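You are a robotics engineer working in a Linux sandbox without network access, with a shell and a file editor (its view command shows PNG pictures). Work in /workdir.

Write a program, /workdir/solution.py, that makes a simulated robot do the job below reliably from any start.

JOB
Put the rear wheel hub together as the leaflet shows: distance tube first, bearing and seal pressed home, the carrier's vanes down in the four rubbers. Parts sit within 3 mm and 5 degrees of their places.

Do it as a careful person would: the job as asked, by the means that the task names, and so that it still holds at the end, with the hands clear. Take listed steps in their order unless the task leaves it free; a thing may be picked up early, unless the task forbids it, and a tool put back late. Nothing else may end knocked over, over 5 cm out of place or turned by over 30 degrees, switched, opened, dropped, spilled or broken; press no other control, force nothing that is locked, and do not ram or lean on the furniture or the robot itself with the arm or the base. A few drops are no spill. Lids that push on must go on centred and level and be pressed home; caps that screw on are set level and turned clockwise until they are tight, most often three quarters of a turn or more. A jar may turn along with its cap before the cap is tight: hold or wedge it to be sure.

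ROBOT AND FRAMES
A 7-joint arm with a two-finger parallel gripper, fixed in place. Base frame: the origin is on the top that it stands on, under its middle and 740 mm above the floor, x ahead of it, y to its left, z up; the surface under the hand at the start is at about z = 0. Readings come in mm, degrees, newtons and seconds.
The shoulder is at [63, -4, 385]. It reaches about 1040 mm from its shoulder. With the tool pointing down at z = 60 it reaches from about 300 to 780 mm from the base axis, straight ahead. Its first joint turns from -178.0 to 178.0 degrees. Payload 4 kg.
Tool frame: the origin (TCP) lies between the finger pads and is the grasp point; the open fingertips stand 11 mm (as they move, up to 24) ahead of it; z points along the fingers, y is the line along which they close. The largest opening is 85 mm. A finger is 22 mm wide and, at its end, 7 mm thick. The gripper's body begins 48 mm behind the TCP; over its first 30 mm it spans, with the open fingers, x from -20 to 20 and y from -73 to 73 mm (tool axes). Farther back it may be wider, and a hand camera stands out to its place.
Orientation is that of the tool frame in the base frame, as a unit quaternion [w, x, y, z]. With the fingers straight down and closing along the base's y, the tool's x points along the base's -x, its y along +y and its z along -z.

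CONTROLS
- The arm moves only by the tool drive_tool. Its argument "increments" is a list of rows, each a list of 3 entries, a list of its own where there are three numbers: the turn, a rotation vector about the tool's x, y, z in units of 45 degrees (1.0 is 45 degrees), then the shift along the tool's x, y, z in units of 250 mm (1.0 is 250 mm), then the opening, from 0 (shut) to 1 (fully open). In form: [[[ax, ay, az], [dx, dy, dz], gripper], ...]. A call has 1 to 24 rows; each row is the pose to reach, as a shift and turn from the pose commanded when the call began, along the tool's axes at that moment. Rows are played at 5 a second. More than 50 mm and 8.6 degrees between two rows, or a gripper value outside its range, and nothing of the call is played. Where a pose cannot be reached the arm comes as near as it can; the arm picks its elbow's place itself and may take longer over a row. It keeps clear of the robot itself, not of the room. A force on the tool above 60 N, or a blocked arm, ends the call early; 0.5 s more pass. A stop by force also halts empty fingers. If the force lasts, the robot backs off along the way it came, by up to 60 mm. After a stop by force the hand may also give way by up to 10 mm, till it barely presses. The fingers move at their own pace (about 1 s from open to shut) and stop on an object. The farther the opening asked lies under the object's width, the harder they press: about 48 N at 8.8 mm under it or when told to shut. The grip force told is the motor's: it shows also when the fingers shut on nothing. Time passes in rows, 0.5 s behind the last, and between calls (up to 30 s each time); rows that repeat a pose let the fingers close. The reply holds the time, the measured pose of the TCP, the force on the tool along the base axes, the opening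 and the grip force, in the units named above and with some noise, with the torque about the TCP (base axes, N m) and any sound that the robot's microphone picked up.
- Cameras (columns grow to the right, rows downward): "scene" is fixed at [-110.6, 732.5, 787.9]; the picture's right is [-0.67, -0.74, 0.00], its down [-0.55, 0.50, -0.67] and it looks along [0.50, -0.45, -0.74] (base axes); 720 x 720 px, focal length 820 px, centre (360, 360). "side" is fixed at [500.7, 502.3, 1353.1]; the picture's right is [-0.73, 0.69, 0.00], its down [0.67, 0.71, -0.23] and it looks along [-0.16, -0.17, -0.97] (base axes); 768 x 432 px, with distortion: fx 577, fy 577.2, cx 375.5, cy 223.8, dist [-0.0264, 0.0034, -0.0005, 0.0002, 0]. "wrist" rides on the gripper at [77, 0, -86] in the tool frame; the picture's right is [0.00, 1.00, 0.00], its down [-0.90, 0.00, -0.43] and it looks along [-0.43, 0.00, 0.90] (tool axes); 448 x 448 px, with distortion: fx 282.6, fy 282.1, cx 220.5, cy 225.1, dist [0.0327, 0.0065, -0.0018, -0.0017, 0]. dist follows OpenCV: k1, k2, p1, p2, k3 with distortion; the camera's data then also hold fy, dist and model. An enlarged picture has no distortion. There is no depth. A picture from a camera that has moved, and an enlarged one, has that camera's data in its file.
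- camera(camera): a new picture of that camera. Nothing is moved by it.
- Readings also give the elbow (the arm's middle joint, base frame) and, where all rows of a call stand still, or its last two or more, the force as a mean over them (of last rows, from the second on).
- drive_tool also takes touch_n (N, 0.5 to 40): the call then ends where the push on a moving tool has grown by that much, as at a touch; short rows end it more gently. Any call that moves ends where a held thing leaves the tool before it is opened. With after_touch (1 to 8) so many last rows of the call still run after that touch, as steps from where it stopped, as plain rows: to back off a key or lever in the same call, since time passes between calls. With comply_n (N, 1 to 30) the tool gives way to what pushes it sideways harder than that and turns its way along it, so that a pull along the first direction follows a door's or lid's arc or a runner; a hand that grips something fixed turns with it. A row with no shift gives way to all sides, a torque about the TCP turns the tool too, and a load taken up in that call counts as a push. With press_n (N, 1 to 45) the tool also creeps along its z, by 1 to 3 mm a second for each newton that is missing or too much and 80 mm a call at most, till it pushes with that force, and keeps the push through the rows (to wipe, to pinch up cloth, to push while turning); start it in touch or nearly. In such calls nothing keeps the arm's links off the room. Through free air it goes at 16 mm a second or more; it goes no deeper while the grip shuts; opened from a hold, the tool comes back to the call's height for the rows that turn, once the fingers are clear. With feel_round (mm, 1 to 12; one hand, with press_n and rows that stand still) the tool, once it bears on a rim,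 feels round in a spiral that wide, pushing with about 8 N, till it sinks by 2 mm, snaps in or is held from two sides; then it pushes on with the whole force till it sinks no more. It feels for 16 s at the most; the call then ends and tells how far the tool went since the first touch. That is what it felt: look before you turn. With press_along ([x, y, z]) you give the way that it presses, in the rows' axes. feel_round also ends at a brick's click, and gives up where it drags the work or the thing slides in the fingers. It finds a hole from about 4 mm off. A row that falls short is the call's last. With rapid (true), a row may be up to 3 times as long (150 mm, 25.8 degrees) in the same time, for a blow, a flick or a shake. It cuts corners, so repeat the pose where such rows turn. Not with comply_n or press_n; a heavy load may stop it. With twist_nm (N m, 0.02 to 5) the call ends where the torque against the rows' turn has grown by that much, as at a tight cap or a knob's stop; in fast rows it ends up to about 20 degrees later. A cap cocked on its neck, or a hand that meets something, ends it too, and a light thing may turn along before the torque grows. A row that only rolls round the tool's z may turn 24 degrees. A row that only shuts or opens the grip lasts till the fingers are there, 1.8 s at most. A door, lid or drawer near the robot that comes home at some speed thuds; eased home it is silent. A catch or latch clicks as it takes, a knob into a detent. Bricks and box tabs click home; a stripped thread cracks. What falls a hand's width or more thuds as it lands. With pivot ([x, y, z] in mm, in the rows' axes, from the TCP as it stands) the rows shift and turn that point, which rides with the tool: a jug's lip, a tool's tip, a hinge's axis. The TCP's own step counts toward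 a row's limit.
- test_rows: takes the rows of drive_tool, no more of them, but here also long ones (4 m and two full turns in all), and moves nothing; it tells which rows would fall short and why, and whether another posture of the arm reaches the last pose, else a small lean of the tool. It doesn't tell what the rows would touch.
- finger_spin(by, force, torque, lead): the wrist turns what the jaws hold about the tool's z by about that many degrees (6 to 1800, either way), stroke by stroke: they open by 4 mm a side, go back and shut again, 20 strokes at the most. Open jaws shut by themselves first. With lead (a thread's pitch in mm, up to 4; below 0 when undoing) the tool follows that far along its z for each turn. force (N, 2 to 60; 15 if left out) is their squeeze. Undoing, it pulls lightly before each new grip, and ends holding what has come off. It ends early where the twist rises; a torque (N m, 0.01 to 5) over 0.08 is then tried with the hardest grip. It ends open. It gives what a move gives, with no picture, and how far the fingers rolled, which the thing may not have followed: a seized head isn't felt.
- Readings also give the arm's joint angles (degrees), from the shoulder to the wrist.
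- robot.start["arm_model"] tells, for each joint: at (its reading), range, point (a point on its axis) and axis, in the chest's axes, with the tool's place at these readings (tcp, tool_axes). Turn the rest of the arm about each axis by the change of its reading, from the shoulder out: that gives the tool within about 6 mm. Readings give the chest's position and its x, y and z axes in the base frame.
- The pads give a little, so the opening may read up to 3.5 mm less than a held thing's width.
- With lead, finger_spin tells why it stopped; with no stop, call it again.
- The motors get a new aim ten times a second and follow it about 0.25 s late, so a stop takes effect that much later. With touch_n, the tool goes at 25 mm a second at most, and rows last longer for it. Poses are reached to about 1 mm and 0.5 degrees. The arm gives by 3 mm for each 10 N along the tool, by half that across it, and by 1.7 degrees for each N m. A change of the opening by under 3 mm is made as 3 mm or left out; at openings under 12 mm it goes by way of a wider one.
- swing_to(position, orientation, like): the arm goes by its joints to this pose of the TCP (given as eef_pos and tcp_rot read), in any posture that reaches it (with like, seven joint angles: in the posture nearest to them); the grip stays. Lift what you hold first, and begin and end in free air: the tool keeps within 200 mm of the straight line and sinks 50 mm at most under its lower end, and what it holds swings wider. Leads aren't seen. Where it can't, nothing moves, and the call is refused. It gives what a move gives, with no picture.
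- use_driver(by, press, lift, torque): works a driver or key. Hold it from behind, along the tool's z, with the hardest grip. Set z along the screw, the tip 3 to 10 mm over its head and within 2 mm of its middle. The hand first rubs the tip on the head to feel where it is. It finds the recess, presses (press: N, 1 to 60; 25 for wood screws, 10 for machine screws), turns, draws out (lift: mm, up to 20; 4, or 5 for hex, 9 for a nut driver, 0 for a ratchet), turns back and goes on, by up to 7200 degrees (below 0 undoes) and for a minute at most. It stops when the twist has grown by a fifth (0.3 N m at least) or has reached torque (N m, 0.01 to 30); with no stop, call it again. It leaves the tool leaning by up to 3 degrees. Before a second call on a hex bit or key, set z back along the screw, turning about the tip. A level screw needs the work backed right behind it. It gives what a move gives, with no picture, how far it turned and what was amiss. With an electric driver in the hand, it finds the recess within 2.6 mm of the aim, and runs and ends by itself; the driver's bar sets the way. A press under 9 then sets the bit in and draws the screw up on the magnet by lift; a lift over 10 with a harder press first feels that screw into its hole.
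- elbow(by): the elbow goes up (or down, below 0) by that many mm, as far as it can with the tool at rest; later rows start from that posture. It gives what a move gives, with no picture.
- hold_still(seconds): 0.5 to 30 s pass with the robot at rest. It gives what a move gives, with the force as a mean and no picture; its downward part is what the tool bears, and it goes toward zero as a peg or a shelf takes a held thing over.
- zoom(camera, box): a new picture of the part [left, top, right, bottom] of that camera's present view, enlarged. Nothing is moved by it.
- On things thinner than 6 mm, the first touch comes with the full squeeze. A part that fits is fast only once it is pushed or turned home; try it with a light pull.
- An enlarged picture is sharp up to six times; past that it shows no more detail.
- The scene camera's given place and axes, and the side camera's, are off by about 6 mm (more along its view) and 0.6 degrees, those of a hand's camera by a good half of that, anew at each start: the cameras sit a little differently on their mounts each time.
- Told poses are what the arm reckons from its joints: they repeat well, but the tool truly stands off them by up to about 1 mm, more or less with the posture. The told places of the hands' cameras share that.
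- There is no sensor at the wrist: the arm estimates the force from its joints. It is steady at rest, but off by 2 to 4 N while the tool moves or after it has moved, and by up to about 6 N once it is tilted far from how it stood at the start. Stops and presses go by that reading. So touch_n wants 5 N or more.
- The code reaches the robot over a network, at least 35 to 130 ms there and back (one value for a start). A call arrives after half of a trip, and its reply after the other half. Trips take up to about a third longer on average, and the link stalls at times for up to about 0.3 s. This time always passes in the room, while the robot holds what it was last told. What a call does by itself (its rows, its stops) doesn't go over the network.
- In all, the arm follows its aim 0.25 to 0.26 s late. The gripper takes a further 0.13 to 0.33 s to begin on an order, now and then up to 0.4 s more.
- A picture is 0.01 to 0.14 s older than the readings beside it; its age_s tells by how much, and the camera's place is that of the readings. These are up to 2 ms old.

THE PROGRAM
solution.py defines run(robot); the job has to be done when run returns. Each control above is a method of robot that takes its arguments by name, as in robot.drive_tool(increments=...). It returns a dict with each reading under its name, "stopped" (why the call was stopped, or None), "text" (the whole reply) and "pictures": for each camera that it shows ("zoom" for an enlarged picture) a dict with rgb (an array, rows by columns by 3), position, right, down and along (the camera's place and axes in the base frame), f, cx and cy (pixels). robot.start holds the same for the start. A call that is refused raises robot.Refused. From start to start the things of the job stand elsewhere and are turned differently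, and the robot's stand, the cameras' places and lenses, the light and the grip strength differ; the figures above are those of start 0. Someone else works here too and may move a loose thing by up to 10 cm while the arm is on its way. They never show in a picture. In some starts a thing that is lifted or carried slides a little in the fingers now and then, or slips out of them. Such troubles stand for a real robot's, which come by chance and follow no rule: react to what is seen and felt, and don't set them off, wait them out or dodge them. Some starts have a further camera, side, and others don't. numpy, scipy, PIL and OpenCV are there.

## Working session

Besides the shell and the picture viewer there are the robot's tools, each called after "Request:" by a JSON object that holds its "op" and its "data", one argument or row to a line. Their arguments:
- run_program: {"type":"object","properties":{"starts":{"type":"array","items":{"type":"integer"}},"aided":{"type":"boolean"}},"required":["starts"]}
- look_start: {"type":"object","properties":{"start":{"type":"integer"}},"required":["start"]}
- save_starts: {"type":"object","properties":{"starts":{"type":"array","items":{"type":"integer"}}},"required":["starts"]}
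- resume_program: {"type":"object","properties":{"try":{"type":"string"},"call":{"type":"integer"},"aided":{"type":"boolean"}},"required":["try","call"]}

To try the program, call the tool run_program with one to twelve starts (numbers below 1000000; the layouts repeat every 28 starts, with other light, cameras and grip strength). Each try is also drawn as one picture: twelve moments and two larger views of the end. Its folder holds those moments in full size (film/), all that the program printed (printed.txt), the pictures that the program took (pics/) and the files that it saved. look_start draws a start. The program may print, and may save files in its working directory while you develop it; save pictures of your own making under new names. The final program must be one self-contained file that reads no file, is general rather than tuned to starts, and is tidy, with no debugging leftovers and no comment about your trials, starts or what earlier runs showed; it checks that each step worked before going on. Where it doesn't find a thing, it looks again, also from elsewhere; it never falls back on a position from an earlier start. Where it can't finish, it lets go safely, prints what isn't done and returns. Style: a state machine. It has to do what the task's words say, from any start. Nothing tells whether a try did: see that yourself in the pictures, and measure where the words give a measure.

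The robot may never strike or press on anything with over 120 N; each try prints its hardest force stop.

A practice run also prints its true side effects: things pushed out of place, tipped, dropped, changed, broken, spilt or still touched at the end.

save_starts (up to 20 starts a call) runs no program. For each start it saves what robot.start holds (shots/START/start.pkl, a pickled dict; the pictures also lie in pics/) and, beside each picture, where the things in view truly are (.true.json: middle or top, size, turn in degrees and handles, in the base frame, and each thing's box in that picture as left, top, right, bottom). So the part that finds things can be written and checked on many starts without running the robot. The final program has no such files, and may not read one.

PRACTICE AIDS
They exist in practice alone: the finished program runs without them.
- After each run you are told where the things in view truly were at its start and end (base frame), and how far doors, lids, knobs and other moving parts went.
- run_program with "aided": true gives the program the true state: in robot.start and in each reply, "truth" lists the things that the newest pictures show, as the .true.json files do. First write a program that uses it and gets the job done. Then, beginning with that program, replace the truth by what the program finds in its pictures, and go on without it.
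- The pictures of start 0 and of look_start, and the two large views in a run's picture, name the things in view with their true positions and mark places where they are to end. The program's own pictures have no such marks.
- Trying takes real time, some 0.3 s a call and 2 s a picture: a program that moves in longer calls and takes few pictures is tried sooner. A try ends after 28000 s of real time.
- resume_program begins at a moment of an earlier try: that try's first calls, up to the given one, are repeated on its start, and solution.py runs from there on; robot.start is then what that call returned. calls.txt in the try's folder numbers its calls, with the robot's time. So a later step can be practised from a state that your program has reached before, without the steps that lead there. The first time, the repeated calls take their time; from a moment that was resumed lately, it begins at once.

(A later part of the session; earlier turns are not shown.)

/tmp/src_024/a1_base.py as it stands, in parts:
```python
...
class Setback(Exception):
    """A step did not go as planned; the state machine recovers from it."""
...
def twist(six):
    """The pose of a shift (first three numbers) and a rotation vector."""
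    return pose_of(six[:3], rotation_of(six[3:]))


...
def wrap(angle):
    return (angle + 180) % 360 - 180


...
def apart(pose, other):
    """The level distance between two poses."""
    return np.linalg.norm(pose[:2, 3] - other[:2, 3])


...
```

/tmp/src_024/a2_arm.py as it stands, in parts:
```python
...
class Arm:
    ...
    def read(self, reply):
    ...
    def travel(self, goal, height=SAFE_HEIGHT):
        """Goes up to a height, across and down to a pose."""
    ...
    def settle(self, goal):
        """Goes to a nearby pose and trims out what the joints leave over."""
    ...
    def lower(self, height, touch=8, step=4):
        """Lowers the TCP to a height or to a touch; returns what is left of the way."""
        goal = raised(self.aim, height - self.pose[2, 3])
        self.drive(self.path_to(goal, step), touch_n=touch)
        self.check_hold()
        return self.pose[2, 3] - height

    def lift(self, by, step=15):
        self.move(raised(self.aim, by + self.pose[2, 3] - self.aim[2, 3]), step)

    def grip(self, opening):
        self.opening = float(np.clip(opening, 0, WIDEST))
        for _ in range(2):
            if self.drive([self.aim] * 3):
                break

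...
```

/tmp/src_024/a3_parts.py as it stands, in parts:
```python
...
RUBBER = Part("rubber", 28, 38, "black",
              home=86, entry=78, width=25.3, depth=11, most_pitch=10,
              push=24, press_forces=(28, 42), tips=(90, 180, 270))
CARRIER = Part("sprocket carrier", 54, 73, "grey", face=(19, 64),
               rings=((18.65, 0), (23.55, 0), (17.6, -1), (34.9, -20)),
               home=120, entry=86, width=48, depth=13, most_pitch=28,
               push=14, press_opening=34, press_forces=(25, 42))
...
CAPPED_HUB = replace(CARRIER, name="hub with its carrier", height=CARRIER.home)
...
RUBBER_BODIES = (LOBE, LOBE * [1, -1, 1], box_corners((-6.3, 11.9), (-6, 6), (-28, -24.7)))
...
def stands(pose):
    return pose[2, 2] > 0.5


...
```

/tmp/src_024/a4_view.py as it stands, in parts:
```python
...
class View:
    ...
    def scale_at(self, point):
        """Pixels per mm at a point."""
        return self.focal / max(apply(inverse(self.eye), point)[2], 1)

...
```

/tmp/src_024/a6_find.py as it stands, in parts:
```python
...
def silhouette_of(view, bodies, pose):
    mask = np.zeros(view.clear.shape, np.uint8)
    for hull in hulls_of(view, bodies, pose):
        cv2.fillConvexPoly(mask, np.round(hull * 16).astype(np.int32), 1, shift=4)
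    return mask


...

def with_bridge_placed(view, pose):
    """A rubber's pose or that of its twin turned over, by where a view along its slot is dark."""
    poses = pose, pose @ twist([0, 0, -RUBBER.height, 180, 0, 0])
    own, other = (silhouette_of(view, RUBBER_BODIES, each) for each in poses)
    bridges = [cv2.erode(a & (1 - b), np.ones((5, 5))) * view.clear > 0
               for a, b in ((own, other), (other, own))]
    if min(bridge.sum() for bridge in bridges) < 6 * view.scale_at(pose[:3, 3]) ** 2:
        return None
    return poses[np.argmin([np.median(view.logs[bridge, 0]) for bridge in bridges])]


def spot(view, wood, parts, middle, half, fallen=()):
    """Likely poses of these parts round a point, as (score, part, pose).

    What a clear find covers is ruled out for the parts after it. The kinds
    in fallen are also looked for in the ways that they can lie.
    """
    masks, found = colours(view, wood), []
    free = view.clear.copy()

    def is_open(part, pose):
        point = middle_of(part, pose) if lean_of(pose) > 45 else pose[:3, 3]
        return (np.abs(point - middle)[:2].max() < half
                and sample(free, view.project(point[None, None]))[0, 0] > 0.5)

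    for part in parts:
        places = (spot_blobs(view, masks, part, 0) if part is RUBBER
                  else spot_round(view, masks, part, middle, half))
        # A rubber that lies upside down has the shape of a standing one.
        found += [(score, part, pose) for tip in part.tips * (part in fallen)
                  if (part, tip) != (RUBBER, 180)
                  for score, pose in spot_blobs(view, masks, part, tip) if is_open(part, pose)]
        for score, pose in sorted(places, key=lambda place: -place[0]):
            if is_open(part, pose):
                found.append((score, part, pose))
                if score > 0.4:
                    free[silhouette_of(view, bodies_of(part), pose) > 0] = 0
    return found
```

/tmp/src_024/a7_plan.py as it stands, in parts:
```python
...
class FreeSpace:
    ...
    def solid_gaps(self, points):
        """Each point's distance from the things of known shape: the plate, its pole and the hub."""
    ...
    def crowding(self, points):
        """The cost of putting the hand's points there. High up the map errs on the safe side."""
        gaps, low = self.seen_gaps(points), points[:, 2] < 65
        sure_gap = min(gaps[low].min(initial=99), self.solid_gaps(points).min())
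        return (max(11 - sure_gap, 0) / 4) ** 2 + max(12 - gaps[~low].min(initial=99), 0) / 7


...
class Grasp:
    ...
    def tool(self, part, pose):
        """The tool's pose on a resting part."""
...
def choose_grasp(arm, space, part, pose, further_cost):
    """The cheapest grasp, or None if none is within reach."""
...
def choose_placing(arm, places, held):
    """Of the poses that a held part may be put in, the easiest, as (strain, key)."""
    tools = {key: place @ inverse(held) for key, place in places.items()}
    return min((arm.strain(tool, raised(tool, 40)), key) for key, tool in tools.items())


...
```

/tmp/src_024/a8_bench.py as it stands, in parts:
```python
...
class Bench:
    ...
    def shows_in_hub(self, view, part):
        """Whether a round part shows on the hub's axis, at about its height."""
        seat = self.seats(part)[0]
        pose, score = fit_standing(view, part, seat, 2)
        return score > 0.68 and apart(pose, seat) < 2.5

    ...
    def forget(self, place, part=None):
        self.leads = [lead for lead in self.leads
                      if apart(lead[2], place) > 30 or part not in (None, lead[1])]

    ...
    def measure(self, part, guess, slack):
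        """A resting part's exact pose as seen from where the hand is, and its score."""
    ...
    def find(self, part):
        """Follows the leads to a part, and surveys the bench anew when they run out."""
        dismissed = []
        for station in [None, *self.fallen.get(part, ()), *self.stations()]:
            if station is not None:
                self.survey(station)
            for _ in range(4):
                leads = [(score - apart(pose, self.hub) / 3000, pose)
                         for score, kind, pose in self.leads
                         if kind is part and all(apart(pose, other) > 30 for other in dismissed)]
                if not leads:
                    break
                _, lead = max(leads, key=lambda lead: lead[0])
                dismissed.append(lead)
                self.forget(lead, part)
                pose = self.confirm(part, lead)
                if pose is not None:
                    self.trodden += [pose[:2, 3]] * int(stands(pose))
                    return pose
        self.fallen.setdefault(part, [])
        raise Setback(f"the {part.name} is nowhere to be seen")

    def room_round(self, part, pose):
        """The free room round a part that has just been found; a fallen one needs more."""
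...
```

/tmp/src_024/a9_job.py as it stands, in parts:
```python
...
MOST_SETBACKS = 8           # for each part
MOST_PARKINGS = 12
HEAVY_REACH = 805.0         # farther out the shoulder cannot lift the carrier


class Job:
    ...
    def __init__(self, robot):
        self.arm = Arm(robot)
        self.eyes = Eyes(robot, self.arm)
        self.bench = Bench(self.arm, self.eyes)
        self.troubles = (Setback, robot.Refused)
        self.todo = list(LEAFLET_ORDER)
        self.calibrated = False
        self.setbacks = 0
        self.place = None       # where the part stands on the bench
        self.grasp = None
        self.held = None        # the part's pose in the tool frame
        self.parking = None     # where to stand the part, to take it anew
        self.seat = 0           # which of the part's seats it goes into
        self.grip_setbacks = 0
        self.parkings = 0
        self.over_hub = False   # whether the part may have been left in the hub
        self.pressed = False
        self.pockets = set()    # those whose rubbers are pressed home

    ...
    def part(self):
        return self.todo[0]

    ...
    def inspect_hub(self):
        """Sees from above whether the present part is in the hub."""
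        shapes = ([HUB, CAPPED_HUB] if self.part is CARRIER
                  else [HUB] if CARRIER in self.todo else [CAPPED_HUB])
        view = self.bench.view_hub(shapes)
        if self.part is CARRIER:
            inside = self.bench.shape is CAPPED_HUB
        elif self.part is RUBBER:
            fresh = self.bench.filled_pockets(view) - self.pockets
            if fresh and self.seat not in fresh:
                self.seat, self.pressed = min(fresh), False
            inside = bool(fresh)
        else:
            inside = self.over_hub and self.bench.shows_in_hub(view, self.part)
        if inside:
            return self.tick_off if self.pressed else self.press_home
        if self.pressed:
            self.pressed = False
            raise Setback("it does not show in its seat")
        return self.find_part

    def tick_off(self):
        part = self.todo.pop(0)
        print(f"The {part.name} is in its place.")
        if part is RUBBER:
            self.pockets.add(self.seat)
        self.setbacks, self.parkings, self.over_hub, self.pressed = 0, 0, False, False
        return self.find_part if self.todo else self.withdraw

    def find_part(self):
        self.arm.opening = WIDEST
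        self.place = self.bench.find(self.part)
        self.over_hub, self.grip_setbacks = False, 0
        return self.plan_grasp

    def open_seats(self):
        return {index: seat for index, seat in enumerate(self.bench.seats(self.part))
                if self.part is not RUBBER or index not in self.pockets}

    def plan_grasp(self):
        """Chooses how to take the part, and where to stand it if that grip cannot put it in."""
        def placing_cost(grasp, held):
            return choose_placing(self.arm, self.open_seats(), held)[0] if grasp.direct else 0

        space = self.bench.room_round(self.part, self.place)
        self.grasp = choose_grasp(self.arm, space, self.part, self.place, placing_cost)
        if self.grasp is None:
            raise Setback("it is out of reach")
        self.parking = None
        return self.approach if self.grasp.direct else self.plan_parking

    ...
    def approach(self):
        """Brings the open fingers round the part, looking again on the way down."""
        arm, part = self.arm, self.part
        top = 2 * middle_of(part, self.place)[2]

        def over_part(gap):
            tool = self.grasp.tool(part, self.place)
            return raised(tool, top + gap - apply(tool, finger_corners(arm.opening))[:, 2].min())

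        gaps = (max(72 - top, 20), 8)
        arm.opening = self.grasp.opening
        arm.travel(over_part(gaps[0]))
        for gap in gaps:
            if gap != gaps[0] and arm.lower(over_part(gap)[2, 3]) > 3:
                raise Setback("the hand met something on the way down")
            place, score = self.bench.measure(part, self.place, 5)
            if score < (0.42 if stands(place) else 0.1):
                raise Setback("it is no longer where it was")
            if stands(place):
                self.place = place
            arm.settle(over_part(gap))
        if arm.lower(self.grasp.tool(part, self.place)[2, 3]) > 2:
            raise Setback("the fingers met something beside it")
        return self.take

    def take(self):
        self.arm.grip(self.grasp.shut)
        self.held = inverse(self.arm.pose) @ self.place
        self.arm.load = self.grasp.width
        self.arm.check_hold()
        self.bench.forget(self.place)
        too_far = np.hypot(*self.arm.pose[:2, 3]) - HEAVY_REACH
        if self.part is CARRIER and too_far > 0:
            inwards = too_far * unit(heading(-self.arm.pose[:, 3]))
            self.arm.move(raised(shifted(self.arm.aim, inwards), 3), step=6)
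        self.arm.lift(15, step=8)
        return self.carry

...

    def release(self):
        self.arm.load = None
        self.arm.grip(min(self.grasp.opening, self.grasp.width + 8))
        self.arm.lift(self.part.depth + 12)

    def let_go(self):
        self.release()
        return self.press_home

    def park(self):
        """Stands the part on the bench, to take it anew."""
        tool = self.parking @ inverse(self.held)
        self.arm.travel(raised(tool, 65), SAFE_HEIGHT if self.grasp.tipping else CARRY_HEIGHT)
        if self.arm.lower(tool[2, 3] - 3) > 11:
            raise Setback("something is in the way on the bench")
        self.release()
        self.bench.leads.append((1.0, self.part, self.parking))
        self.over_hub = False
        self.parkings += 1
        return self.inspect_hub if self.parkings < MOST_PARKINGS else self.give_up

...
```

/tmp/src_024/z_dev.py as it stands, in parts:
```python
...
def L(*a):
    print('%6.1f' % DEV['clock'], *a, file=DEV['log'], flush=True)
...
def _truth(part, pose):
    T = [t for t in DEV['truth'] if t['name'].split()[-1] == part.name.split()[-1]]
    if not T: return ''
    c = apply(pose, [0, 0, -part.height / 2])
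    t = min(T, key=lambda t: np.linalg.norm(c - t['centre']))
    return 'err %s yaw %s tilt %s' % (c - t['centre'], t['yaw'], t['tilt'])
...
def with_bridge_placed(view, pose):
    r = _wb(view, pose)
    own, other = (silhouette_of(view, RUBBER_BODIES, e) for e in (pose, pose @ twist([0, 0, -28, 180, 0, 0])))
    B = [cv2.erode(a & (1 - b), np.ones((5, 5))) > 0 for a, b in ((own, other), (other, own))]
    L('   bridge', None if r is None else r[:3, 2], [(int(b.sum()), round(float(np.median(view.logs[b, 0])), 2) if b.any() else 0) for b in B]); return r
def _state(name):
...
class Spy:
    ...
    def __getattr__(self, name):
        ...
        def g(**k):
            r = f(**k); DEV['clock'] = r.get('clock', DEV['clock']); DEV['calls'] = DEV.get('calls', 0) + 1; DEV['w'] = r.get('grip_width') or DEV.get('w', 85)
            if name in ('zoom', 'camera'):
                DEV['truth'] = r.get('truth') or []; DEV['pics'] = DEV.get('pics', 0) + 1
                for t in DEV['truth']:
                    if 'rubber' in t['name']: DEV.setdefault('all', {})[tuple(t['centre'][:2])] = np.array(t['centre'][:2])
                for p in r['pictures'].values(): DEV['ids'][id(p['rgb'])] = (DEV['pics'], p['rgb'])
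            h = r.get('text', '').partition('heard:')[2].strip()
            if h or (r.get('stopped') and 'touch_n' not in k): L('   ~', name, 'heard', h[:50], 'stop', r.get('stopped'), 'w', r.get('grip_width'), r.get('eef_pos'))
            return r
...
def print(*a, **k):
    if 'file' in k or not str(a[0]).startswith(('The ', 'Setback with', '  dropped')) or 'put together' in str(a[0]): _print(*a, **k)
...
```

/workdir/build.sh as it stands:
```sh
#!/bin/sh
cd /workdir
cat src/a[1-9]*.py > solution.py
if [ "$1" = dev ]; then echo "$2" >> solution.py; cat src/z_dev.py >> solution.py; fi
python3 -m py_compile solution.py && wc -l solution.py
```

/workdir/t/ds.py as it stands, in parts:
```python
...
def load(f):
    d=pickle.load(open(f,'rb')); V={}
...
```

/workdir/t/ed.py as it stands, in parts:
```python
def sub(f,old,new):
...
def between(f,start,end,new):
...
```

```bash
cd /workdir && cat > /tmp/e.py <<'E'
exec(open('/workdir/t/ed.py').read())
between('src/a6_find.py','def with_bridge_placed','def spot(view','''def with_bridge_placed(view, pose):
    """A rubber's pose or that of its twin turned over, from a view along its slot.

    The bridge is on the side where the slot looks the most like the rest of the rubber.
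    """
    poses = pose, pose @ twist([0, 0, -RUBBER.height, 180, 0, 0])
    own, other = (silhouette_of(view, RUBBER_BODIES, each) for each in poses)
    lobes, *bridges = (view.logs[cv2.erode(mask, np.ones((5, 5))) * view.clear > 0, 0]
                       for mask in (own & other, own & (1 - other), other & (1 - own)))
    if min(map(len, bridges)) < 6 * view.scale_at(pose[:3, 3]) ** 2:
        return None
    return poses[np.argmin([abs(np.median(bridge) - np.percentile(lobes, 70)) for bridge in bridges])]


''')
sub('src/a7_plan.py','''        sure_gap = min(gaps[low].min(initial=99), self.solid_gaps(points).min())
        return (max''','''        solid_gap = self.solid_gaps(points).min()
        if solid_gap < 0:
            return np.inf
        sure_gap = min(gaps[low].min(initial=99), solid_gap)
        return (max''')
sub('src/a8_bench.py','''        """Follows the leads to a part, and surveys the bench anew when they run out."""''','''        """Follows the leads to a part, surveying the bench when they run out; gives its pose or None."""''')
sub('src/a8_bench.py','''        self.fallen.setdefault(part, [])
        raise Setback(f"the {part.name} is nowhere to be seen")
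''','''        self.fallen.setdefault(part, [])
        return None
''')
sub('src/a8_bench.py','return score > 0.68 and apart(pose, seat) < 2.5','return score > (0.56 if part is CARRIER else 0.68) and apart(pose, seat) < 2.5')
f='src/a9_job.py'
sub(f,'MOST_PARKINGS = 12\n','MOST_PARKINGS = 12\nMOST_SEARCHES = 3\n')
sub(f,'''        self.parkings = 0
        self.over_hub''','''        self.parkings = 0
        self.searches = 0
        self.failed_grasps = []
        self.over_hub''')
sub(f,'''            inside = self.bench.shape is CAPPED_HUB
''','''            inside = self.bench.shape is CAPPED_HUB and (
                not self.pressed or self.bench.shows_in_hub(view, CARRIER))
''')
sub(f,'''        self.setbacks, self.parkings, self.over_hub, self.pressed = 0, 0, False, False
''','''        self.setbacks = self.parkings = self.searches = 0
        self.over_hub = self.pressed = False
''')
sub(f,'''        self.place = self.bench.find(self.part)
''','''        self.place = self.bench.find(self.part)
        if self.place is None:
            print(f"The {self.part.name} is nowhere to be seen.")
            self.searches += 1
            return self.inspect_hub if self.searches < MOST_SEARCHES else self.give_up
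''')
between(f,'        def placing_cost','        if self.grasp is None','''        def further_cost(grasp, held):
            failures = sum(abs(wrap(grasp.yaw - other.yaw)) < 20 and abs(grasp.pitch - other.pitch) < 8
                           for other in self.failed_grasps)
            return 5 * failures ** 2 + (
                choose_placing(self.arm, self.open_seats(), held)[0] if grasp.direct else 0)

        space = self.bench.room_round(self.part, self.place)
        self.grasp = choose_grasp(self.arm, space, self.part, self.place, further_cost)
''')
between(f,'        gaps = (max(72 - top, 20), 8)','        if arm.lower(self.grasp.tool(part','''        gaps = (max(72 - top, 20), 8)
        self.failed_grasps.append(self.grasp)   # until it proves good
        arm.opening = self.grasp.opening
        arm.travel(over_part(gaps[0]))
        for gap in gaps:
            if gap != gaps[0] and arm.lower(over_part(gap)[2, 3]) > 3:
                raise Setback("the hand met something on the way down")
            if stands(self.place):
                self.place, score = self.bench.measure(part, self.place, 5)
                if score < 0.42:
                    self.failed_grasps.pop()
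                    raise Setback("it is no longer where it was")
            arm.settle(over_part(gap))
''')
sub(f,'''        self.bench.forget(self.place)
''','''        self.failed_grasps = []
        self.bench.forget(self.place)
''')
between(f,'    def release(self):','    def park(self)','''    def release(self, opening):
        self.arm.load = None
        self.arm.grip(opening)
        self.arm.lift(self.part.depth + 12)

    def let_go(self):
        self.release(self.grasp.width + 8)
        return self.press_home

''')
sub(f,'''        if self.arm.lower(tool[2, 3] - 3) > 11:
            raise Setback("something is in the way on the bench")
        self.release()
''','''        if self.arm.lower(tool[2, 3] - 8) > (25 if self.grasp.tipping else 16):
            raise Setback("something is in the way on the bench")
        self.release(self.grasp.opening)
''')
sub(f,'''            self.release()
        self.arm.load = None''','''            self.release(self.grasp.opening)
        self.arm.load = None''')
d='src/z_dev.py'
sub(d,'''            if h or (r.get''','''            if 'short' in r.get('text', ''): L('   ~ SHORT', r['text'][r['text'].find('short') - 80:][:260].replace('\\n', ' '), np.round(r['joint angles']).astype(int))
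            if h or (r.get''')
sub(d,"[(int(b.sum()), round(float(np.median(view.logs[b, 0])), 2) if b.any() else 0) for b in B])","[(int(b.sum()), round(float(np.median(view.logs[b, 0])), 2) if b.any() else 0) for b in B], round(float(np.percentile(view.logs[(own & other) > 0, 0], 70)), 2), _truth(RUBBER, pose)[-8:])")
E
python3 /tmp/e.py; grep -h "fit_standing hub with" runs/02[04]*/log.txt | grep -o " s0\.[0-9]*" | sort | uniq -c | tr '\n' ' '; grep -n "min(self.grasp.opening\|release" src/a9_job.py; python3 - <<'E'
import pickle
s=pickle.load(open('/workdir/shots/0/start.pkl','rb')) if __import__('os').path.exists('/workdir/shots/0/start.pkl') else None
print(s and s['text'][:600])
E
```

```text
      2  s0.40       1  s0.41       1  s0.44       3  s0.45       4  s0.46       5  s0.47       3  s0.48       1  s0.51       1  s0.52       3  s0.53       2  s0.54       2  s0.55       2  s0.56       3  s0.57       2  s0.58       3  s0.59       3  s0.60       1  s0.61       2  s0.62       1  s0.64       2  s0.72       2  s0.73       2  s0.74       2  s0.75       2  s0.76       6  s0.77       3  s0.78       9  s0.79       3  s0.80       6  s0.81       3  s0.82       6  s0.83       8  s0.84       7  s0.85       4  s0.86       1  s0.87       2  s0.88       1  s0.89 215:    def release(self):
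217:        self.arm.grip(min(self.grasp.opening, self.grasp.width + 8))
221:        self.release()
230:        self.release()
285:            self.release()
clock: 0.0
eef_pos: [424.2, 353.5, 274.7]
tcp_rot: [0.0, -0.001, 1.0, -0.001]
ft_force: [0.0, 0.0, 0.0]
wrist_torque: [0.0, 0.0, 0.0]
grip_width: 85.2
grip_force: 0.1
joint angles: [39.0, 33.9, -8.2, 85.1, 5.3, 61.4, 131.7]
elbow: [245.0, 142.9, 733.9]
chest position: [0.1, -0.0, 384.8]
chest axes: [[1.0, 0.0, 0.0], [0.0, 1.0, 0.0], [0.0, 0.0, 1.0]]Traceback (most recent call last):
  File "/tmp/e.py", line 2, in <module>
    between('src/a6_find.py','def with_bridge_placed','def spot(view','''def with_bridge_placed(view, pose):
    ~~~~~~~^^^^^^^^^^^^^^^^^^^^^^^^^^^^^^^^^^^^^^^^^^^^^^^^^^^^^^^^^^^^^^^^^^^^^^^^^^^^^^^^^^^^^^^^^^^^^^^^^
        """A rubber's pose or that of its twin turned over, from a view along its slot.
        ^^^^^^^^^^^^^^^^^^^^^^^^^^^^^^^^^^^^^^^^^^^^^^^^^^^^^^^^^^^^^^^^^^^^^^^^^^^^^^^
    ...<11 lines>...
    
    
    ''')
    ^^^^
  File "<string>", line 4, in between
FileNotFoundError: [Errno 2] No such file or directory: '/workdir/src/src/a6_find.py.py'
```

```bash
cd /workdir && cat t/ed.py; sed -i "s#'src/\([a-z0-9_]*\)\.py'#'\1'#g" /tmp/e.py && python3 /tmp/e.py && ./build.sh dev; grep -h -A3 "INSPECT_HUB" runs/02[04]*/log.txt | grep "fit_standing hub with" | grep -o " s0\.[0-9]*" | sort | uniq -c | tr '\n' ' '
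```

```text
def sub(f,old,new):
    f='/workdir/src/'+f+'.py'; s=open(f).read(); assert s.count(old)==1,(f,s.count(old),old); open(f,'w').write(s.replace(old,new))
def between(f,start,end,new):
    f='/workdir/src/'+f+'.py'; s=open(f).read(); a=s.index(start); b=s.index(end,a+1) if end else len(s); open(f,'w').write(s[:a]+new+s[b:])
1843 solution.py
      1  s0.44       1  s0.45       3  s0.46       4  s0.47       2  s0.72       2  s0.73       2  s0.74       2  s0.75       2  s0.76       6  s0.77       3  s0.78       9  s0.79       3  s0.80       6  s0.81       3  s0.82       6  s0.83       8  s0.84       7  s0.85       4  s0.86       1  s0.87       2  s0.88       1  s0.89 
```

Request:
{"op": "run_program", "data": {
  "starts": [4,30,33,38,39,40,41,56,57,58,59,60],
  "aided": true
}}

```text
start 4: the program ran to its end; ended at 656 s after 474 calls; force stops 0; side effects: none; picture: runs/025_start4/film.png
truly, at the start (base frame, mm): rear wheel hub middle [426.0, -270.0, 39.0], turned -172.0 degrees; long distance tube middle [725.0, -388.0, 28.0], turned -180.0 degrees; sprocket carrier middle [665.0, -177.0, 27.0], turned -37.0 degrees; gold axle collar middle [80.0, -192.0, 13.0], turned -5.0 degrees; black damper rubber middle [252.0, -243.0, 14.0], turned -72.0 degrees; black damper rubber middle [369.0, -417.0, 14.0], turned -85.0 degrees; black damper rubber middle [100.0, -258.0, 14.0], turned 71.0 degrees; black damper rubber middle [347.0, -117.0, 14.0], turned 164.0 degrees; wheel bearing middle [508.0, -415.0, 6.0], turned 61.0 degrees; brown dust seal middle [575.0, -389.0, 5.0], turned -11.0 degrees
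truly, at the end (base frame, mm): rear wheel hub middle [426.0, -270.0, 39.0], turned -172.0 degrees; long distance tube middle [426.0, -269.0, 42.0], turned 179.0 degrees; sprocket carrier middle [426.0, -270.0, 93.0], turned -82.0 degrees; gold axle collar middle [427.0, -270.0, 123.0], turned 44.0 degrees; black damper rubber middle [387.0, -276.0, 72.0], turned -172.0 degrees; black damper rubber middle [467.0, -264.0, 72.0], turned 8.0 degrees; black damper rubber middle [433.0, -310.0, 72.0], turned -82.0 degrees; black damper rubber middle [421.0, -230.0, 72.0], turned 98.0 degrees; wheel bearing middle [426.0, -270.0, 76.0], turned 68.0 degrees; brown dust seal middle [426.0, -270.0, 120.0], turned -7.0 degrees; leaflet middle [457.0, 76.0, 133.0], turned -10.0 degrees
The hub is put together.
clock 656 calls 474 pics 99 real 585

start 30: the program ran to its end; ended at 902 s after 629 calls; force stops 0; side effects: none; picture: runs/025_start30/film.png
truly, at the start (base frame, mm): rear wheel hub middle [443.0, 166.0, 39.0], turned 165.0 degrees; long distance tube middle [728.0, 206.0, 28.0], turned 126.0 degrees; sprocket carrier middle [627.0, 332.0, 27.0], turned -170.0 degrees; gold axle collar middle [529.0, -44.0, 13.0], turned 54.0 degrees; black damper rubber middle [383.0, -52.0, 14.0], turned -2.0 degrees; black damper rubber middle [296.0, -172.0, 14.0], turned -144.0 degrees; black damper rubber middle [467.0, -86.0, 14.0], turned -42.0 degrees; black damper rubber middle [291.0, 61.0, 14.0], turned 135.0 degrees; wheel bearing middle [618.0, 84.0, 6.0], turned 108.0 degrees; brown dust seal middle [802.0, 257.0, 5.0], turned 47.0 degrees; leaflet middle [242.0, 348.0, 133.0], turned 53.0 degrees
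truly, at the end (base frame, mm): rear wheel hub middle [443.0, 166.0, 39.0], turned 165.0 degrees; long distance tube middle [443.0, 167.0, 42.0], turned 139.0 degrees; sprocket carrier middle [443.0, 167.0, 93.0], turned 166.0 degrees; gold axle collar middle [443.0, 167.0, 123.0], turned 84.0 degrees; black damper rubber middle [453.0, 205.0, 72.0], turned 75.0 degrees; black damper rubber middle [482.0, 156.0, 72.0], turned -15.0 degrees; black damper rubber middle [433.0, 128.0, 72.0], turned -105.0 degrees; black damper rubber middle [404.0, 177.0, 72.0], turned 165.0 degrees; wheel bearing middle [443.0, 166.0, 76.0], turned 125.0 degrees; brown dust seal middle [443.0, 167.0, 120.0], turned 91.0 degrees; leaflet middle [242.0, 348.0, 133.0], turned 53.0 degrees
The hub is put together.
clock 902 calls 629 pics 161 real 802

start 33: the program ran to its end; ended at 608 s after 446 calls; force stops 0; side effects: none; picture: runs/025_start33/film.png
truly, at the start (base frame, mm): rear wheel hub middle [416.0, -252.0, 39.0], turned 10.0 degrees; long distance tube middle [507.0, -418.0, 28.0], turned -135.0 degrees; sprocket carrier middle [628.0, -259.0, 27.0], turned 70.0 degrees; gold axle collar middle [335.0, -386.0, 13.0], turned -41.0 degrees; black damper rubber middle [240.0, -214.0, 14.0], turned 67.0 degrees; black damper rubber middle [179.0, -391.0, 14.0], turned 86.0 degrees; black damper rubber middle [505.0, -106.0, 14.0], turned 98.0 degrees; black damper rubber middle [372.0, -92.0, 14.0], turned 165.0 degrees; wheel bearing middle [577.0, -398.0, 6.0], turned 40.0 degrees; brown dust seal middle [795.0, -399.0, 5.0], turned -123.0 degrees; leaflet middle [422.0, 85.0, 133.0], turned -4.0 degrees
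truly, at the end (base frame, mm): rear wheel hub middle [416.0, -252.0, 39.0], turned 10.0 degrees; long distance tube middle [416.0, -252.0, 42.0], turned -125.0 degrees; sprocket carrier middle [417.0, -252.0, 93.0], turned 99.0 degrees; gold axle collar middle [417.0, -252.0, 123.0], turned -17.0 degrees; black damper rubber middle [456.0, -245.0, 72.0], turned 10.0 degrees; black damper rubber middle [377.0, -259.0, 72.0], turned -170.0 degrees; black damper rubber middle [410.0, -212.0, 72.0], turned 100.0 degrees; black damper rubber middle [423.0, -292.0, 72.0], turned -79.0 degrees; wheel bearing middle [416.0, -252.0, 76.0], turned 48.0 degrees; brown dust seal middle [417.0, -252.0, 120.0], turned -130.0 degrees; leaflet middle [422.0, 85.0, 133.0], turned -4.0 degrees
The hub is put together.
clock 608 calls 446 pics 99 real 573

start 38: the program ran to its end; ended at 1398 s after 925 calls; force stops 0; side effects: none; picture: runs/025_start38/film.png
truly, at the start (base frame, mm): rear wheel hub middle [427.0, -270.0, 39.0], turned 175.0 degrees; long distance tube middle [328.0, -425.0, 28.0], turned -80.0 degrees; sprocket carrier middle [667.0, -177.0, 27.0], turned -67.0 degrees; gold axle collar middle [609.0, -381.0, 13.0], turned 89.0 degrees; black damper rubber middle [266.0, -350.0, 14.0], turned -165.0 degrees; black damper rubber middle [265.0, -269.0, 14.0], turned -95.0 degrees; black damper rubber middle [205.0, -193.0, 14.0], turned -66.0 degrees; black damper rubber middle [194.0, -37.0, 14.0], turned 83.0 degrees; wheel bearing middle [671.0, -355.0, 6.0], turned -54.0 degrees; brown dust seal middle [429.0, -398.0, 5.0], turned 17.0 degrees; leaflet middle [469.0, 68.0, 133.0], turned 5.0 degrees
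truly, at the end (base frame, mm): rear wheel hub middle [427.0, -270.0, 39.0], turned 175.0 degrees; long distance tube middle [427.0, -269.0, 42.0], turned -56.0 degrees; sprocket carrier middle [427.0, -270.0, 93.0], turned -95.0 degrees; gold axle collar middle [427.0, -269.0, 123.0], turned 85.0 degrees; black damper rubber middle [424.0, -310.0, 72.0], turned -95.0 degrees; black damper rubber middle [467.0, -274.0, 72.0], turned -6.0 degrees; black damper rubber middle [431.0, -230.0, 72.0], turned 84.0 degrees; wheel bearing middle [427.0, -270.0, 76.0], turned -59.0 degrees; brown dust seal middle [427.0, -270.0, 120.0], turned 26.0 degrees; leaflet middle [469.0, 68.0, 133.0], turned 5.0 degrees
The hub is put together.
clock 1398 calls 925 pics 245 real 1115

start 39: the program ran to its end; ended at 809 s after 600 calls; force stops 0; side effects: none; picture: runs/025_start39/film.png
truly, at the start (base frame, mm): rear wheel hub middle [418.0, 180.0, 39.0], turned 146.0 degrees; long distance tube middle [726.0, 233.0, 28.0], turned -128.0 degrees; sprocket carrier middle [590.0, 299.0, 27.0], turned 104.0 degrees; gold axle collar middle [559.0, -48.0, 13.0], turned -82.0 degrees; black damper rubber middle [507.0, 33.0, 14.0], turned -58.0 degrees; black damper rubber middle [331.0, -144.0, 14.0], turned 121.0 degrees; black damper rubber middle [370.0, 9.0, 14.0], turned -110.0 degrees; black damper rubber middle [225.0, 15.0, 14.0], turned -45.0 degrees; wheel bearing middle [593.0, 101.0, 6.0], turned 151.0 degrees; brown dust seal middle [778.0, 315.0, 5.0], turned 66.0 degrees; leaflet middle [263.0, 337.0, 133.0], turned 47.0 degrees
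truly, at the end (base frame, mm): rear wheel hub middle [418.0, 180.0, 39.0], turned 146.0 degrees; long distance tube middle [418.0, 180.0, 42.0], turned -121.0 degrees; sprocket carrier middle [419.0, 181.0, 93.0], turned 145.0 degrees; gold axle collar middle [419.0, 180.0, 123.0], turned -57.0 degrees; black damper rubber middle [452.0, 158.0, 72.0], turned -34.0 degrees; black damper rubber middle [385.0, 203.0, 72.0], turned 145.0 degrees; black damper rubber middle [442.0, 214.0, 72.0], turned 55.0 degrees; black damper rubber middle [396.0, 147.0, 72.0], turned -123.0 degrees; wheel bearing middle [418.0, 180.0, 76.0], turned 161.0 degrees; brown dust seal middle [419.0, 181.0, 120.0], turned 53.0 degrees; leaflet middle [263.0, 337.0, 133.0], turned 47.0 degrees
The hub is put together.
clock 809 calls 600 pics 157 real 722

start 40: the program ran to its end; ended at 679 s after 547 calls; force stops 0; side effects: none; picture: runs/025_start40/film.png
truly, at the start (base frame, mm): rear wheel hub middle [251.0, 407.0, 39.0], turned 19.0 degrees; long distance tube middle [412.0, 611.0, 28.0], turned -58.0 degrees; sprocket carrier middle [199.0, 700.0, 27.0], turned -105.0 degrees; gold axle collar middle [247.0, 137.0, 13.0], turned 37.0 degrees; black damper rubber middle [114.0, 387.0, 14.0], turned 6.0 degrees; black damper rubber middle [280.0, 228.0, 14.0], turned 67.0 degrees; black damper rubber middle [383.0, 194.0, 14.0], turned -13.0 degrees; black damper rubber middle [391.0, 349.0, 14.0], turned -7.0 degrees; wheel bearing middle [345.0, 582.0, 6.0], turned -178.0 degrees; brown dust seal middle [351.0, 648.0, 5.0], turned 179.0 degrees; leaflet middle [-89.0, 462.0, 133.0], turned 100.0 degrees
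truly, at the end (base frame, mm): rear wheel hub middle [251.0, 407.0, 39.0], turned 19.0 degrees; long distance tube middle [251.0, 407.0, 42.0], turned -63.0 degrees; sprocket carrier middle [251.0, 407.0, 93.0], turned -161.0 degrees; gold axle collar middle [251.0, 407.0, 123.0], turned 90.0 degrees; black damper rubber middle [289.0, 420.0, 72.0], turned 20.0 degrees; black damper rubber middle [212.0, 394.0, 72.0], turned -161.0 degrees; black damper rubber middle [237.0, 445.0, 72.0], turned 110.0 degrees; black damper rubber middle [264.0, 369.0, 72.0], turned -70.0 degrees; wheel bearing middle [251.0, 407.0, 76.0], turned -175.0 degrees; brown dust seal middle [251.0, 407.0, 120.0], turned -144.0 degrees; leaflet middle [-89.0, 462.0, 133.0], turned 100.0 degrees
The hub is put together.
clock 679 calls 547 pics 168 real 705

start 41: the program ran to its end; ended at 629 s after 451 calls; force stops 0; side effects: none; picture: runs/025_start41/film.png
truly, at the start (base frame, mm): rear wheel hub middle [456.0, -236.0, 39.0], turned 156.0 degrees; long distance tube middle [676.0, -399.0, 28.0], turned 28.0 degrees; sprocket carrier middle [670.0, -229.0, 27.0], turned 166.0 degrees; gold axle collar middle [191.0, -124.0, 13.0], turned 108.0 degrees; black damper rubber middle [112.0, -227.0, 14.0], turned -125.0 degrees; black damper rubber middle [209.0, -256.0, 14.0], turned 77.0 degrees; black damper rubber middle [297.0, -286.0, 14.0], turned 7.0 degrees; black damper rubber middle [290.0, -116.0, 14.0], turned -106.0 degrees; wheel bearing middle [342.0, -383.0, 6.0], turned -139.0 degrees; brown dust seal middle [514.0, -412.0, 5.0], turned 180.0 degrees; white guide shoe middle [-30.0, -246.0, 9.0], turned 90.0 degrees
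truly, at the end (base frame, mm): rear wheel hub middle [457.0, -236.0, 39.0], turned 156.0 degrees; long distance tube middle [456.0, -236.0, 42.0], turned 29.0 degrees; sprocket carrier middle [457.0, -236.0, 93.0], turned 156.0 degrees; gold axle collar middle [457.0, -236.0, 123.0], turned 130.0 degrees; black damper rubber middle [440.0, -273.0, 72.0], turned -114.0 degrees; black damper rubber middle [494.0, -253.0, 72.0], turned -25.0 degrees; black damper rubber middle [474.0, -200.0, 72.0], turned 65.0 degrees; black damper rubber middle [420.0, -220.0, 72.0], turned 157.0 degrees; wheel bearing middle [457.0, -236.0, 76.0], turned -105.0 degrees; brown dust seal middle [457.0, -236.0, 120.0], turned -162.0 degrees; leaflet middle [438.0, 32.0, 133.0], turned -3.0 degrees
The hub is put together.
clock 628 calls 451 pics 99 real 585

start 56: the program ran to its end; ended at 1085 s after 757 calls; force stops 0; side effects: none; picture: runs/025_start56/film.png
truly, at the start (base frame, mm): rear wheel hub middle [299.0, 231.0, 39.0], turned -96.0 degrees; long distance tube middle [144.0, 176.0, 28.0], turned 48.0 degrees; sprocket carrier middle [112.0, 306.0, 27.0], turned 6.0 degrees; gold axle collar middle [577.0, 142.0, 13.0], turned -50.0 degrees; black damper rubber middle [367.0, 379.0, 14.0], turned -15.0 degrees; black damper rubber middle [294.0, 82.0, 14.0], turned 77.0 degrees; black damper rubber middle [492.0, 261.0, 14.0], turned -90.0 degrees; black damper rubber middle [549.0, 347.0, 14.0], turned 28.0 degrees; wheel bearing middle [432.0, 354.0, 6.0], turned 5.0 degrees; brown dust seal middle [259.0, 386.0, 5.0], turned -133.0 degrees
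truly, at the end (base frame, mm): rear wheel hub middle [299.0, 231.0, 39.0], turned -96.0 degrees; long distance tube middle [298.0, 232.0, 42.0], turned 91.0 degrees; sprocket carrier middle [299.0, 232.0, 93.0], turned -6.0 degrees; gold axle collar middle [297.0, 231.0, 131.0], turned -31.0 degrees; black damper rubber middle [295.0, 191.0, 72.0], turned -96.0 degrees; black damper rubber middle [304.0, 271.0, 72.0], turned 83.0 degrees; black damper rubber middle [339.0, 227.0, 72.0], turned -6.0 degrees; black damper rubber middle [259.0, 236.0, 72.0], turned 173.0 degrees; wheel bearing middle [299.0, 231.0, 76.0], turned 30.0 degrees; brown dust seal middle [299.0, 232.0, 120.0], turned -147.0 degrees; white guide shoe middle [830.0, 246.0, 9.0], turned -90.0 degrees; white guide shoe middle [880.0, 246.0, 9.0], turned -90.0 degrees; black flange nut middle [840.0, 155.0, 7.0], turned 180.0 degrees
Not done: collar.
clock 1077 calls 757 pics 293 real 1014

start 57: the program ran to its end; ended at 729 s after 567 calls; force stops 0; side effects: none; picture: runs/025_start57/film.png
truly, at the start (base frame, mm): rear wheel hub middle [422.0, -293.0, 39.0], turned -27.0 degrees; long distance tube middle [435.0, -433.0, 28.0], turned 104.0 degrees; sprocket carrier middle [785.0, -185.0, 27.0], turned -19.0 degrees; gold axle collar middle [608.0, -374.0, 13.0], turned -145.0 degrees; black damper rubber middle [410.0, -149.0, 14.0], turned 108.0 degrees; black damper rubber middle [134.0, -192.0, 14.0], turned -30.0 degrees; black damper rubber middle [254.0, -200.0, 14.0], turned -63.0 degrees; black damper rubber middle [209.0, -322.0, 14.0], turned 136.0 degrees; wheel bearing middle [572.0, -243.0, 6.0], turned 91.0 degrees; brown dust seal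 middle [705.0, -329.0, 5.0], turned -29.0 degrees
truly, at the end (base frame, mm): rear wheel hub middle [422.0, -293.0, 39.0], turned -27.0 degrees; long distance tube middle [421.0, -293.0, 42.0], turned 97.0 degrees; sprocket carrier middle [422.0, -294.0, 93.0], turned -27.0 degrees; gold axle collar middle [422.0, -294.0, 123.0], turned -151.0 degrees; black damper rubber middle [441.0, -258.0, 72.0], turned 62.0 degrees; black damper rubber middle [458.0, -312.0, 72.0], turned -27.0 degrees; black damper rubber middle [404.0, -330.0, 72.0], turned -117.0 degrees; black damper rubber middle [386.0, -275.0, 72.0], turned 153.0 degrees; wheel bearing middle [422.0, -293.0, 76.0], turned 86.0 degrees; brown dust seal middle [422.0, -294.0, 120.0], turned 4.0 degrees; leaflet middle [407.0, 54.0, 133.0], turned 1.0 degrees
The hub is put together.
clock 729 calls 567 pics 156 real 700

start 58: the program ran to its end; ended at 643 s after 474 calls; force stops 0; side effects: none; picture: runs/025_start58/film.png
truly, at the start (base frame, mm): rear wheel hub middle [443.0, 166.0, 39.0], turned 165.0 degrees; long distance tube middle [728.0, 206.0, 28.0], turned 126.0 degrees; sprocket carrier middle [627.0, 332.0, 27.0], turned -170.0 degrees; gold axle collar middle [529.0, -44.0, 13.0], turned 54.0 degrees; black damper rubber middle [383.0, -52.0, 14.0], turned -2.0 degrees; black damper rubber middle [296.0, -172.0, 14.0], turned -144.0 degrees; black damper rubber middle [467.0, -86.0, 14.0], turned -42.0 degrees; black damper rubber middle [291.0, 61.0, 14.0], turned 135.0 degrees; wheel bearing middle [618.0, 84.0, 6.0], turned 108.0 degrees; brown dust seal middle [802.0, 257.0, 5.0], turned 47.0 degrees; leaflet middle [242.0, 348.0, 133.0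], turned 53.0 degrees
truly, at the end (base frame, mm): rear wheel hub middle [443.0, 166.0, 39.0], turned 165.0 degrees; long distance tube middle [443.0, 166.0, 42.0], turned 139.0 degrees; sprocket carrier middle [443.0, 167.0, 93.0], turned 165.0 degrees; gold axle collar middle [443.0, 167.0, 123.0], turned 84.0 degrees; black damper rubber middle [453.0, 205.0, 72.0], turned 75.0 degrees; black damper rubber middle [433.0, 127.0, 72.0], turned -105.0 degrees; black damper rubber middle [482.0, 156.0, 72.0], turned -14.0 degrees; black damper rubber middle [404.0, 177.0, 72.0], turned 165.0 degrees; wheel bearing middle [443.0, 166.0, 76.0], turned 124.0 degrees; brown dust seal middle [443.0, 167.0, 120.0], turned 54.0 degrees; leaflet middle [242.0, 348.0, 133.0], turned 53.0 degrees
The hub is put together.
clock 643 calls 474 pics 106 real 597

start 59: the program ran to its end; ended at 626 s after 473 calls; force stops 0; side effects: none; picture: runs/025_start59/film.png
truly, at the start (base frame, mm): rear wheel hub middle [482.0, 200.0, 39.0], turned -172.0 degrees; long distance tube middle [335.0, 317.0, 28.0], turned 41.0 degrees; sprocket carrier middle [191.0, 208.0, 27.0], turned -9.0 degrees; gold axle collar middle [45.0, 328.0, 13.0], turned 167.0 degrees; black damper rubber middle [645.0, 155.0, 14.0], turned 104.0 degrees; black damper rubber middle [394.0, 370.0, 14.0], turned 162.0 degrees; black damper rubber middle [335.0, 172.0, 14.0], turned 24.0 degrees; black damper rubber middle [484.0, 376.0, 14.0], turned 16.0 degrees; wheel bearing middle [298.0, 395.0, 6.0], turned -95.0 degrees; brown dust seal middle [44.0, 239.0, 5.0], turned -171.0 degrees
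truly, at the end (base frame, mm): rear wheel hub middle [483.0, 200.0, 39.0], turned -172.0 degrees; long distance tube middle [482.0, 200.0, 42.0], turned 17.0 degrees; sprocket carrier middle [483.0, 200.0, 93.0], turned 8.0 degrees; gold axle collar middle [482.0, 200.0, 123.0], turned 100.0 degrees; black damper rubber middle [443.0, 194.0, 72.0], turned -172.0 degrees; black damper rubber middle [477.0, 240.0, 72.0], turned 98.0 degrees; black damper rubber middle [488.0, 160.0, 72.0], turned -82.0 degrees; black damper rubber middle [523.0, 206.0, 72.0], turned 9.0 degrees; wheel bearing middle [483.0, 200.0, 76.0], turned -132.0 degrees; brown dust seal middle [483.0, 200.0, 120.0], turned 113.0 degrees; leaflet middle [392.0, -73.0, 133.0], turned -175.0 degrees
The hub is put together.
clock 626 calls 473 pics 99 real 569

start 60: the program ran to its end; ended at 702 s after 519 calls; force stops 0; side effects: none; picture: runs/025_start60/film.png
truly, at the start (base frame, mm): rear wheel hub middle [426.0, -270.0, 39.0], turned -172.0 degrees; long distance tube middle [725.0, -388.0, 28.0], turned -180.0 degrees; sprocket carrier middle [665.0, -177.0, 27.0], turned -37.0 degrees; gold axle collar middle [80.0, -192.0, 13.0], turned -5.0 degrees; black damper rubber middle [252.0, -243.0, 14.0], turned -72.0 degrees; black damper rubber middle [369.0, -417.0, 14.0], turned -85.0 degrees; black damper rubber middle [100.0, -258.0, 14.0], turned 71.0 degrees; black damper rubber middle [347.0, -117.0, 14.0], turned 164.0 degrees; wheel bearing middle [508.0, -415.0, 6.0], turned 61.0 degrees; brown dust seal middle [575.0, -389.0, 5.0], turned -11.0 degrees
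truly, at the end (base frame, mm): rear wheel hub middle [426.0, -270.0, 39.0], turned -172.0 degrees; long distance tube middle [427.0, -270.0, 42.0], turned 178.0 degrees; sprocket carrier middle [427.0, -270.0, 93.0], turned -82.0 degrees; gold axle collar middle [427.0, -270.0, 123.0], turned 47.0 degrees; black damper rubber middle [421.0, -230.0, 72.0], turned 98.0 degrees; black damper rubber middle [432.0, -310.0, 72.0], turned -82.0 degrees; black damper rubber middle [387.0, -276.0, 72.0], turned -171.0 degrees; black damper rubber middle [467.0, -265.0, 72.0], turned 7.0 degrees; wheel bearing middle [426.0, -270.0, 76.0], turned 68.0 degrees; brown dust seal middle [427.0, -270.0, 120.0], turned -6.0 degrees; leaflet middle [457.0, 76.0, 133.0], turned -10.0 degrees
The hub is put together.
clock 702 calls 519 pics 115 real 630
```

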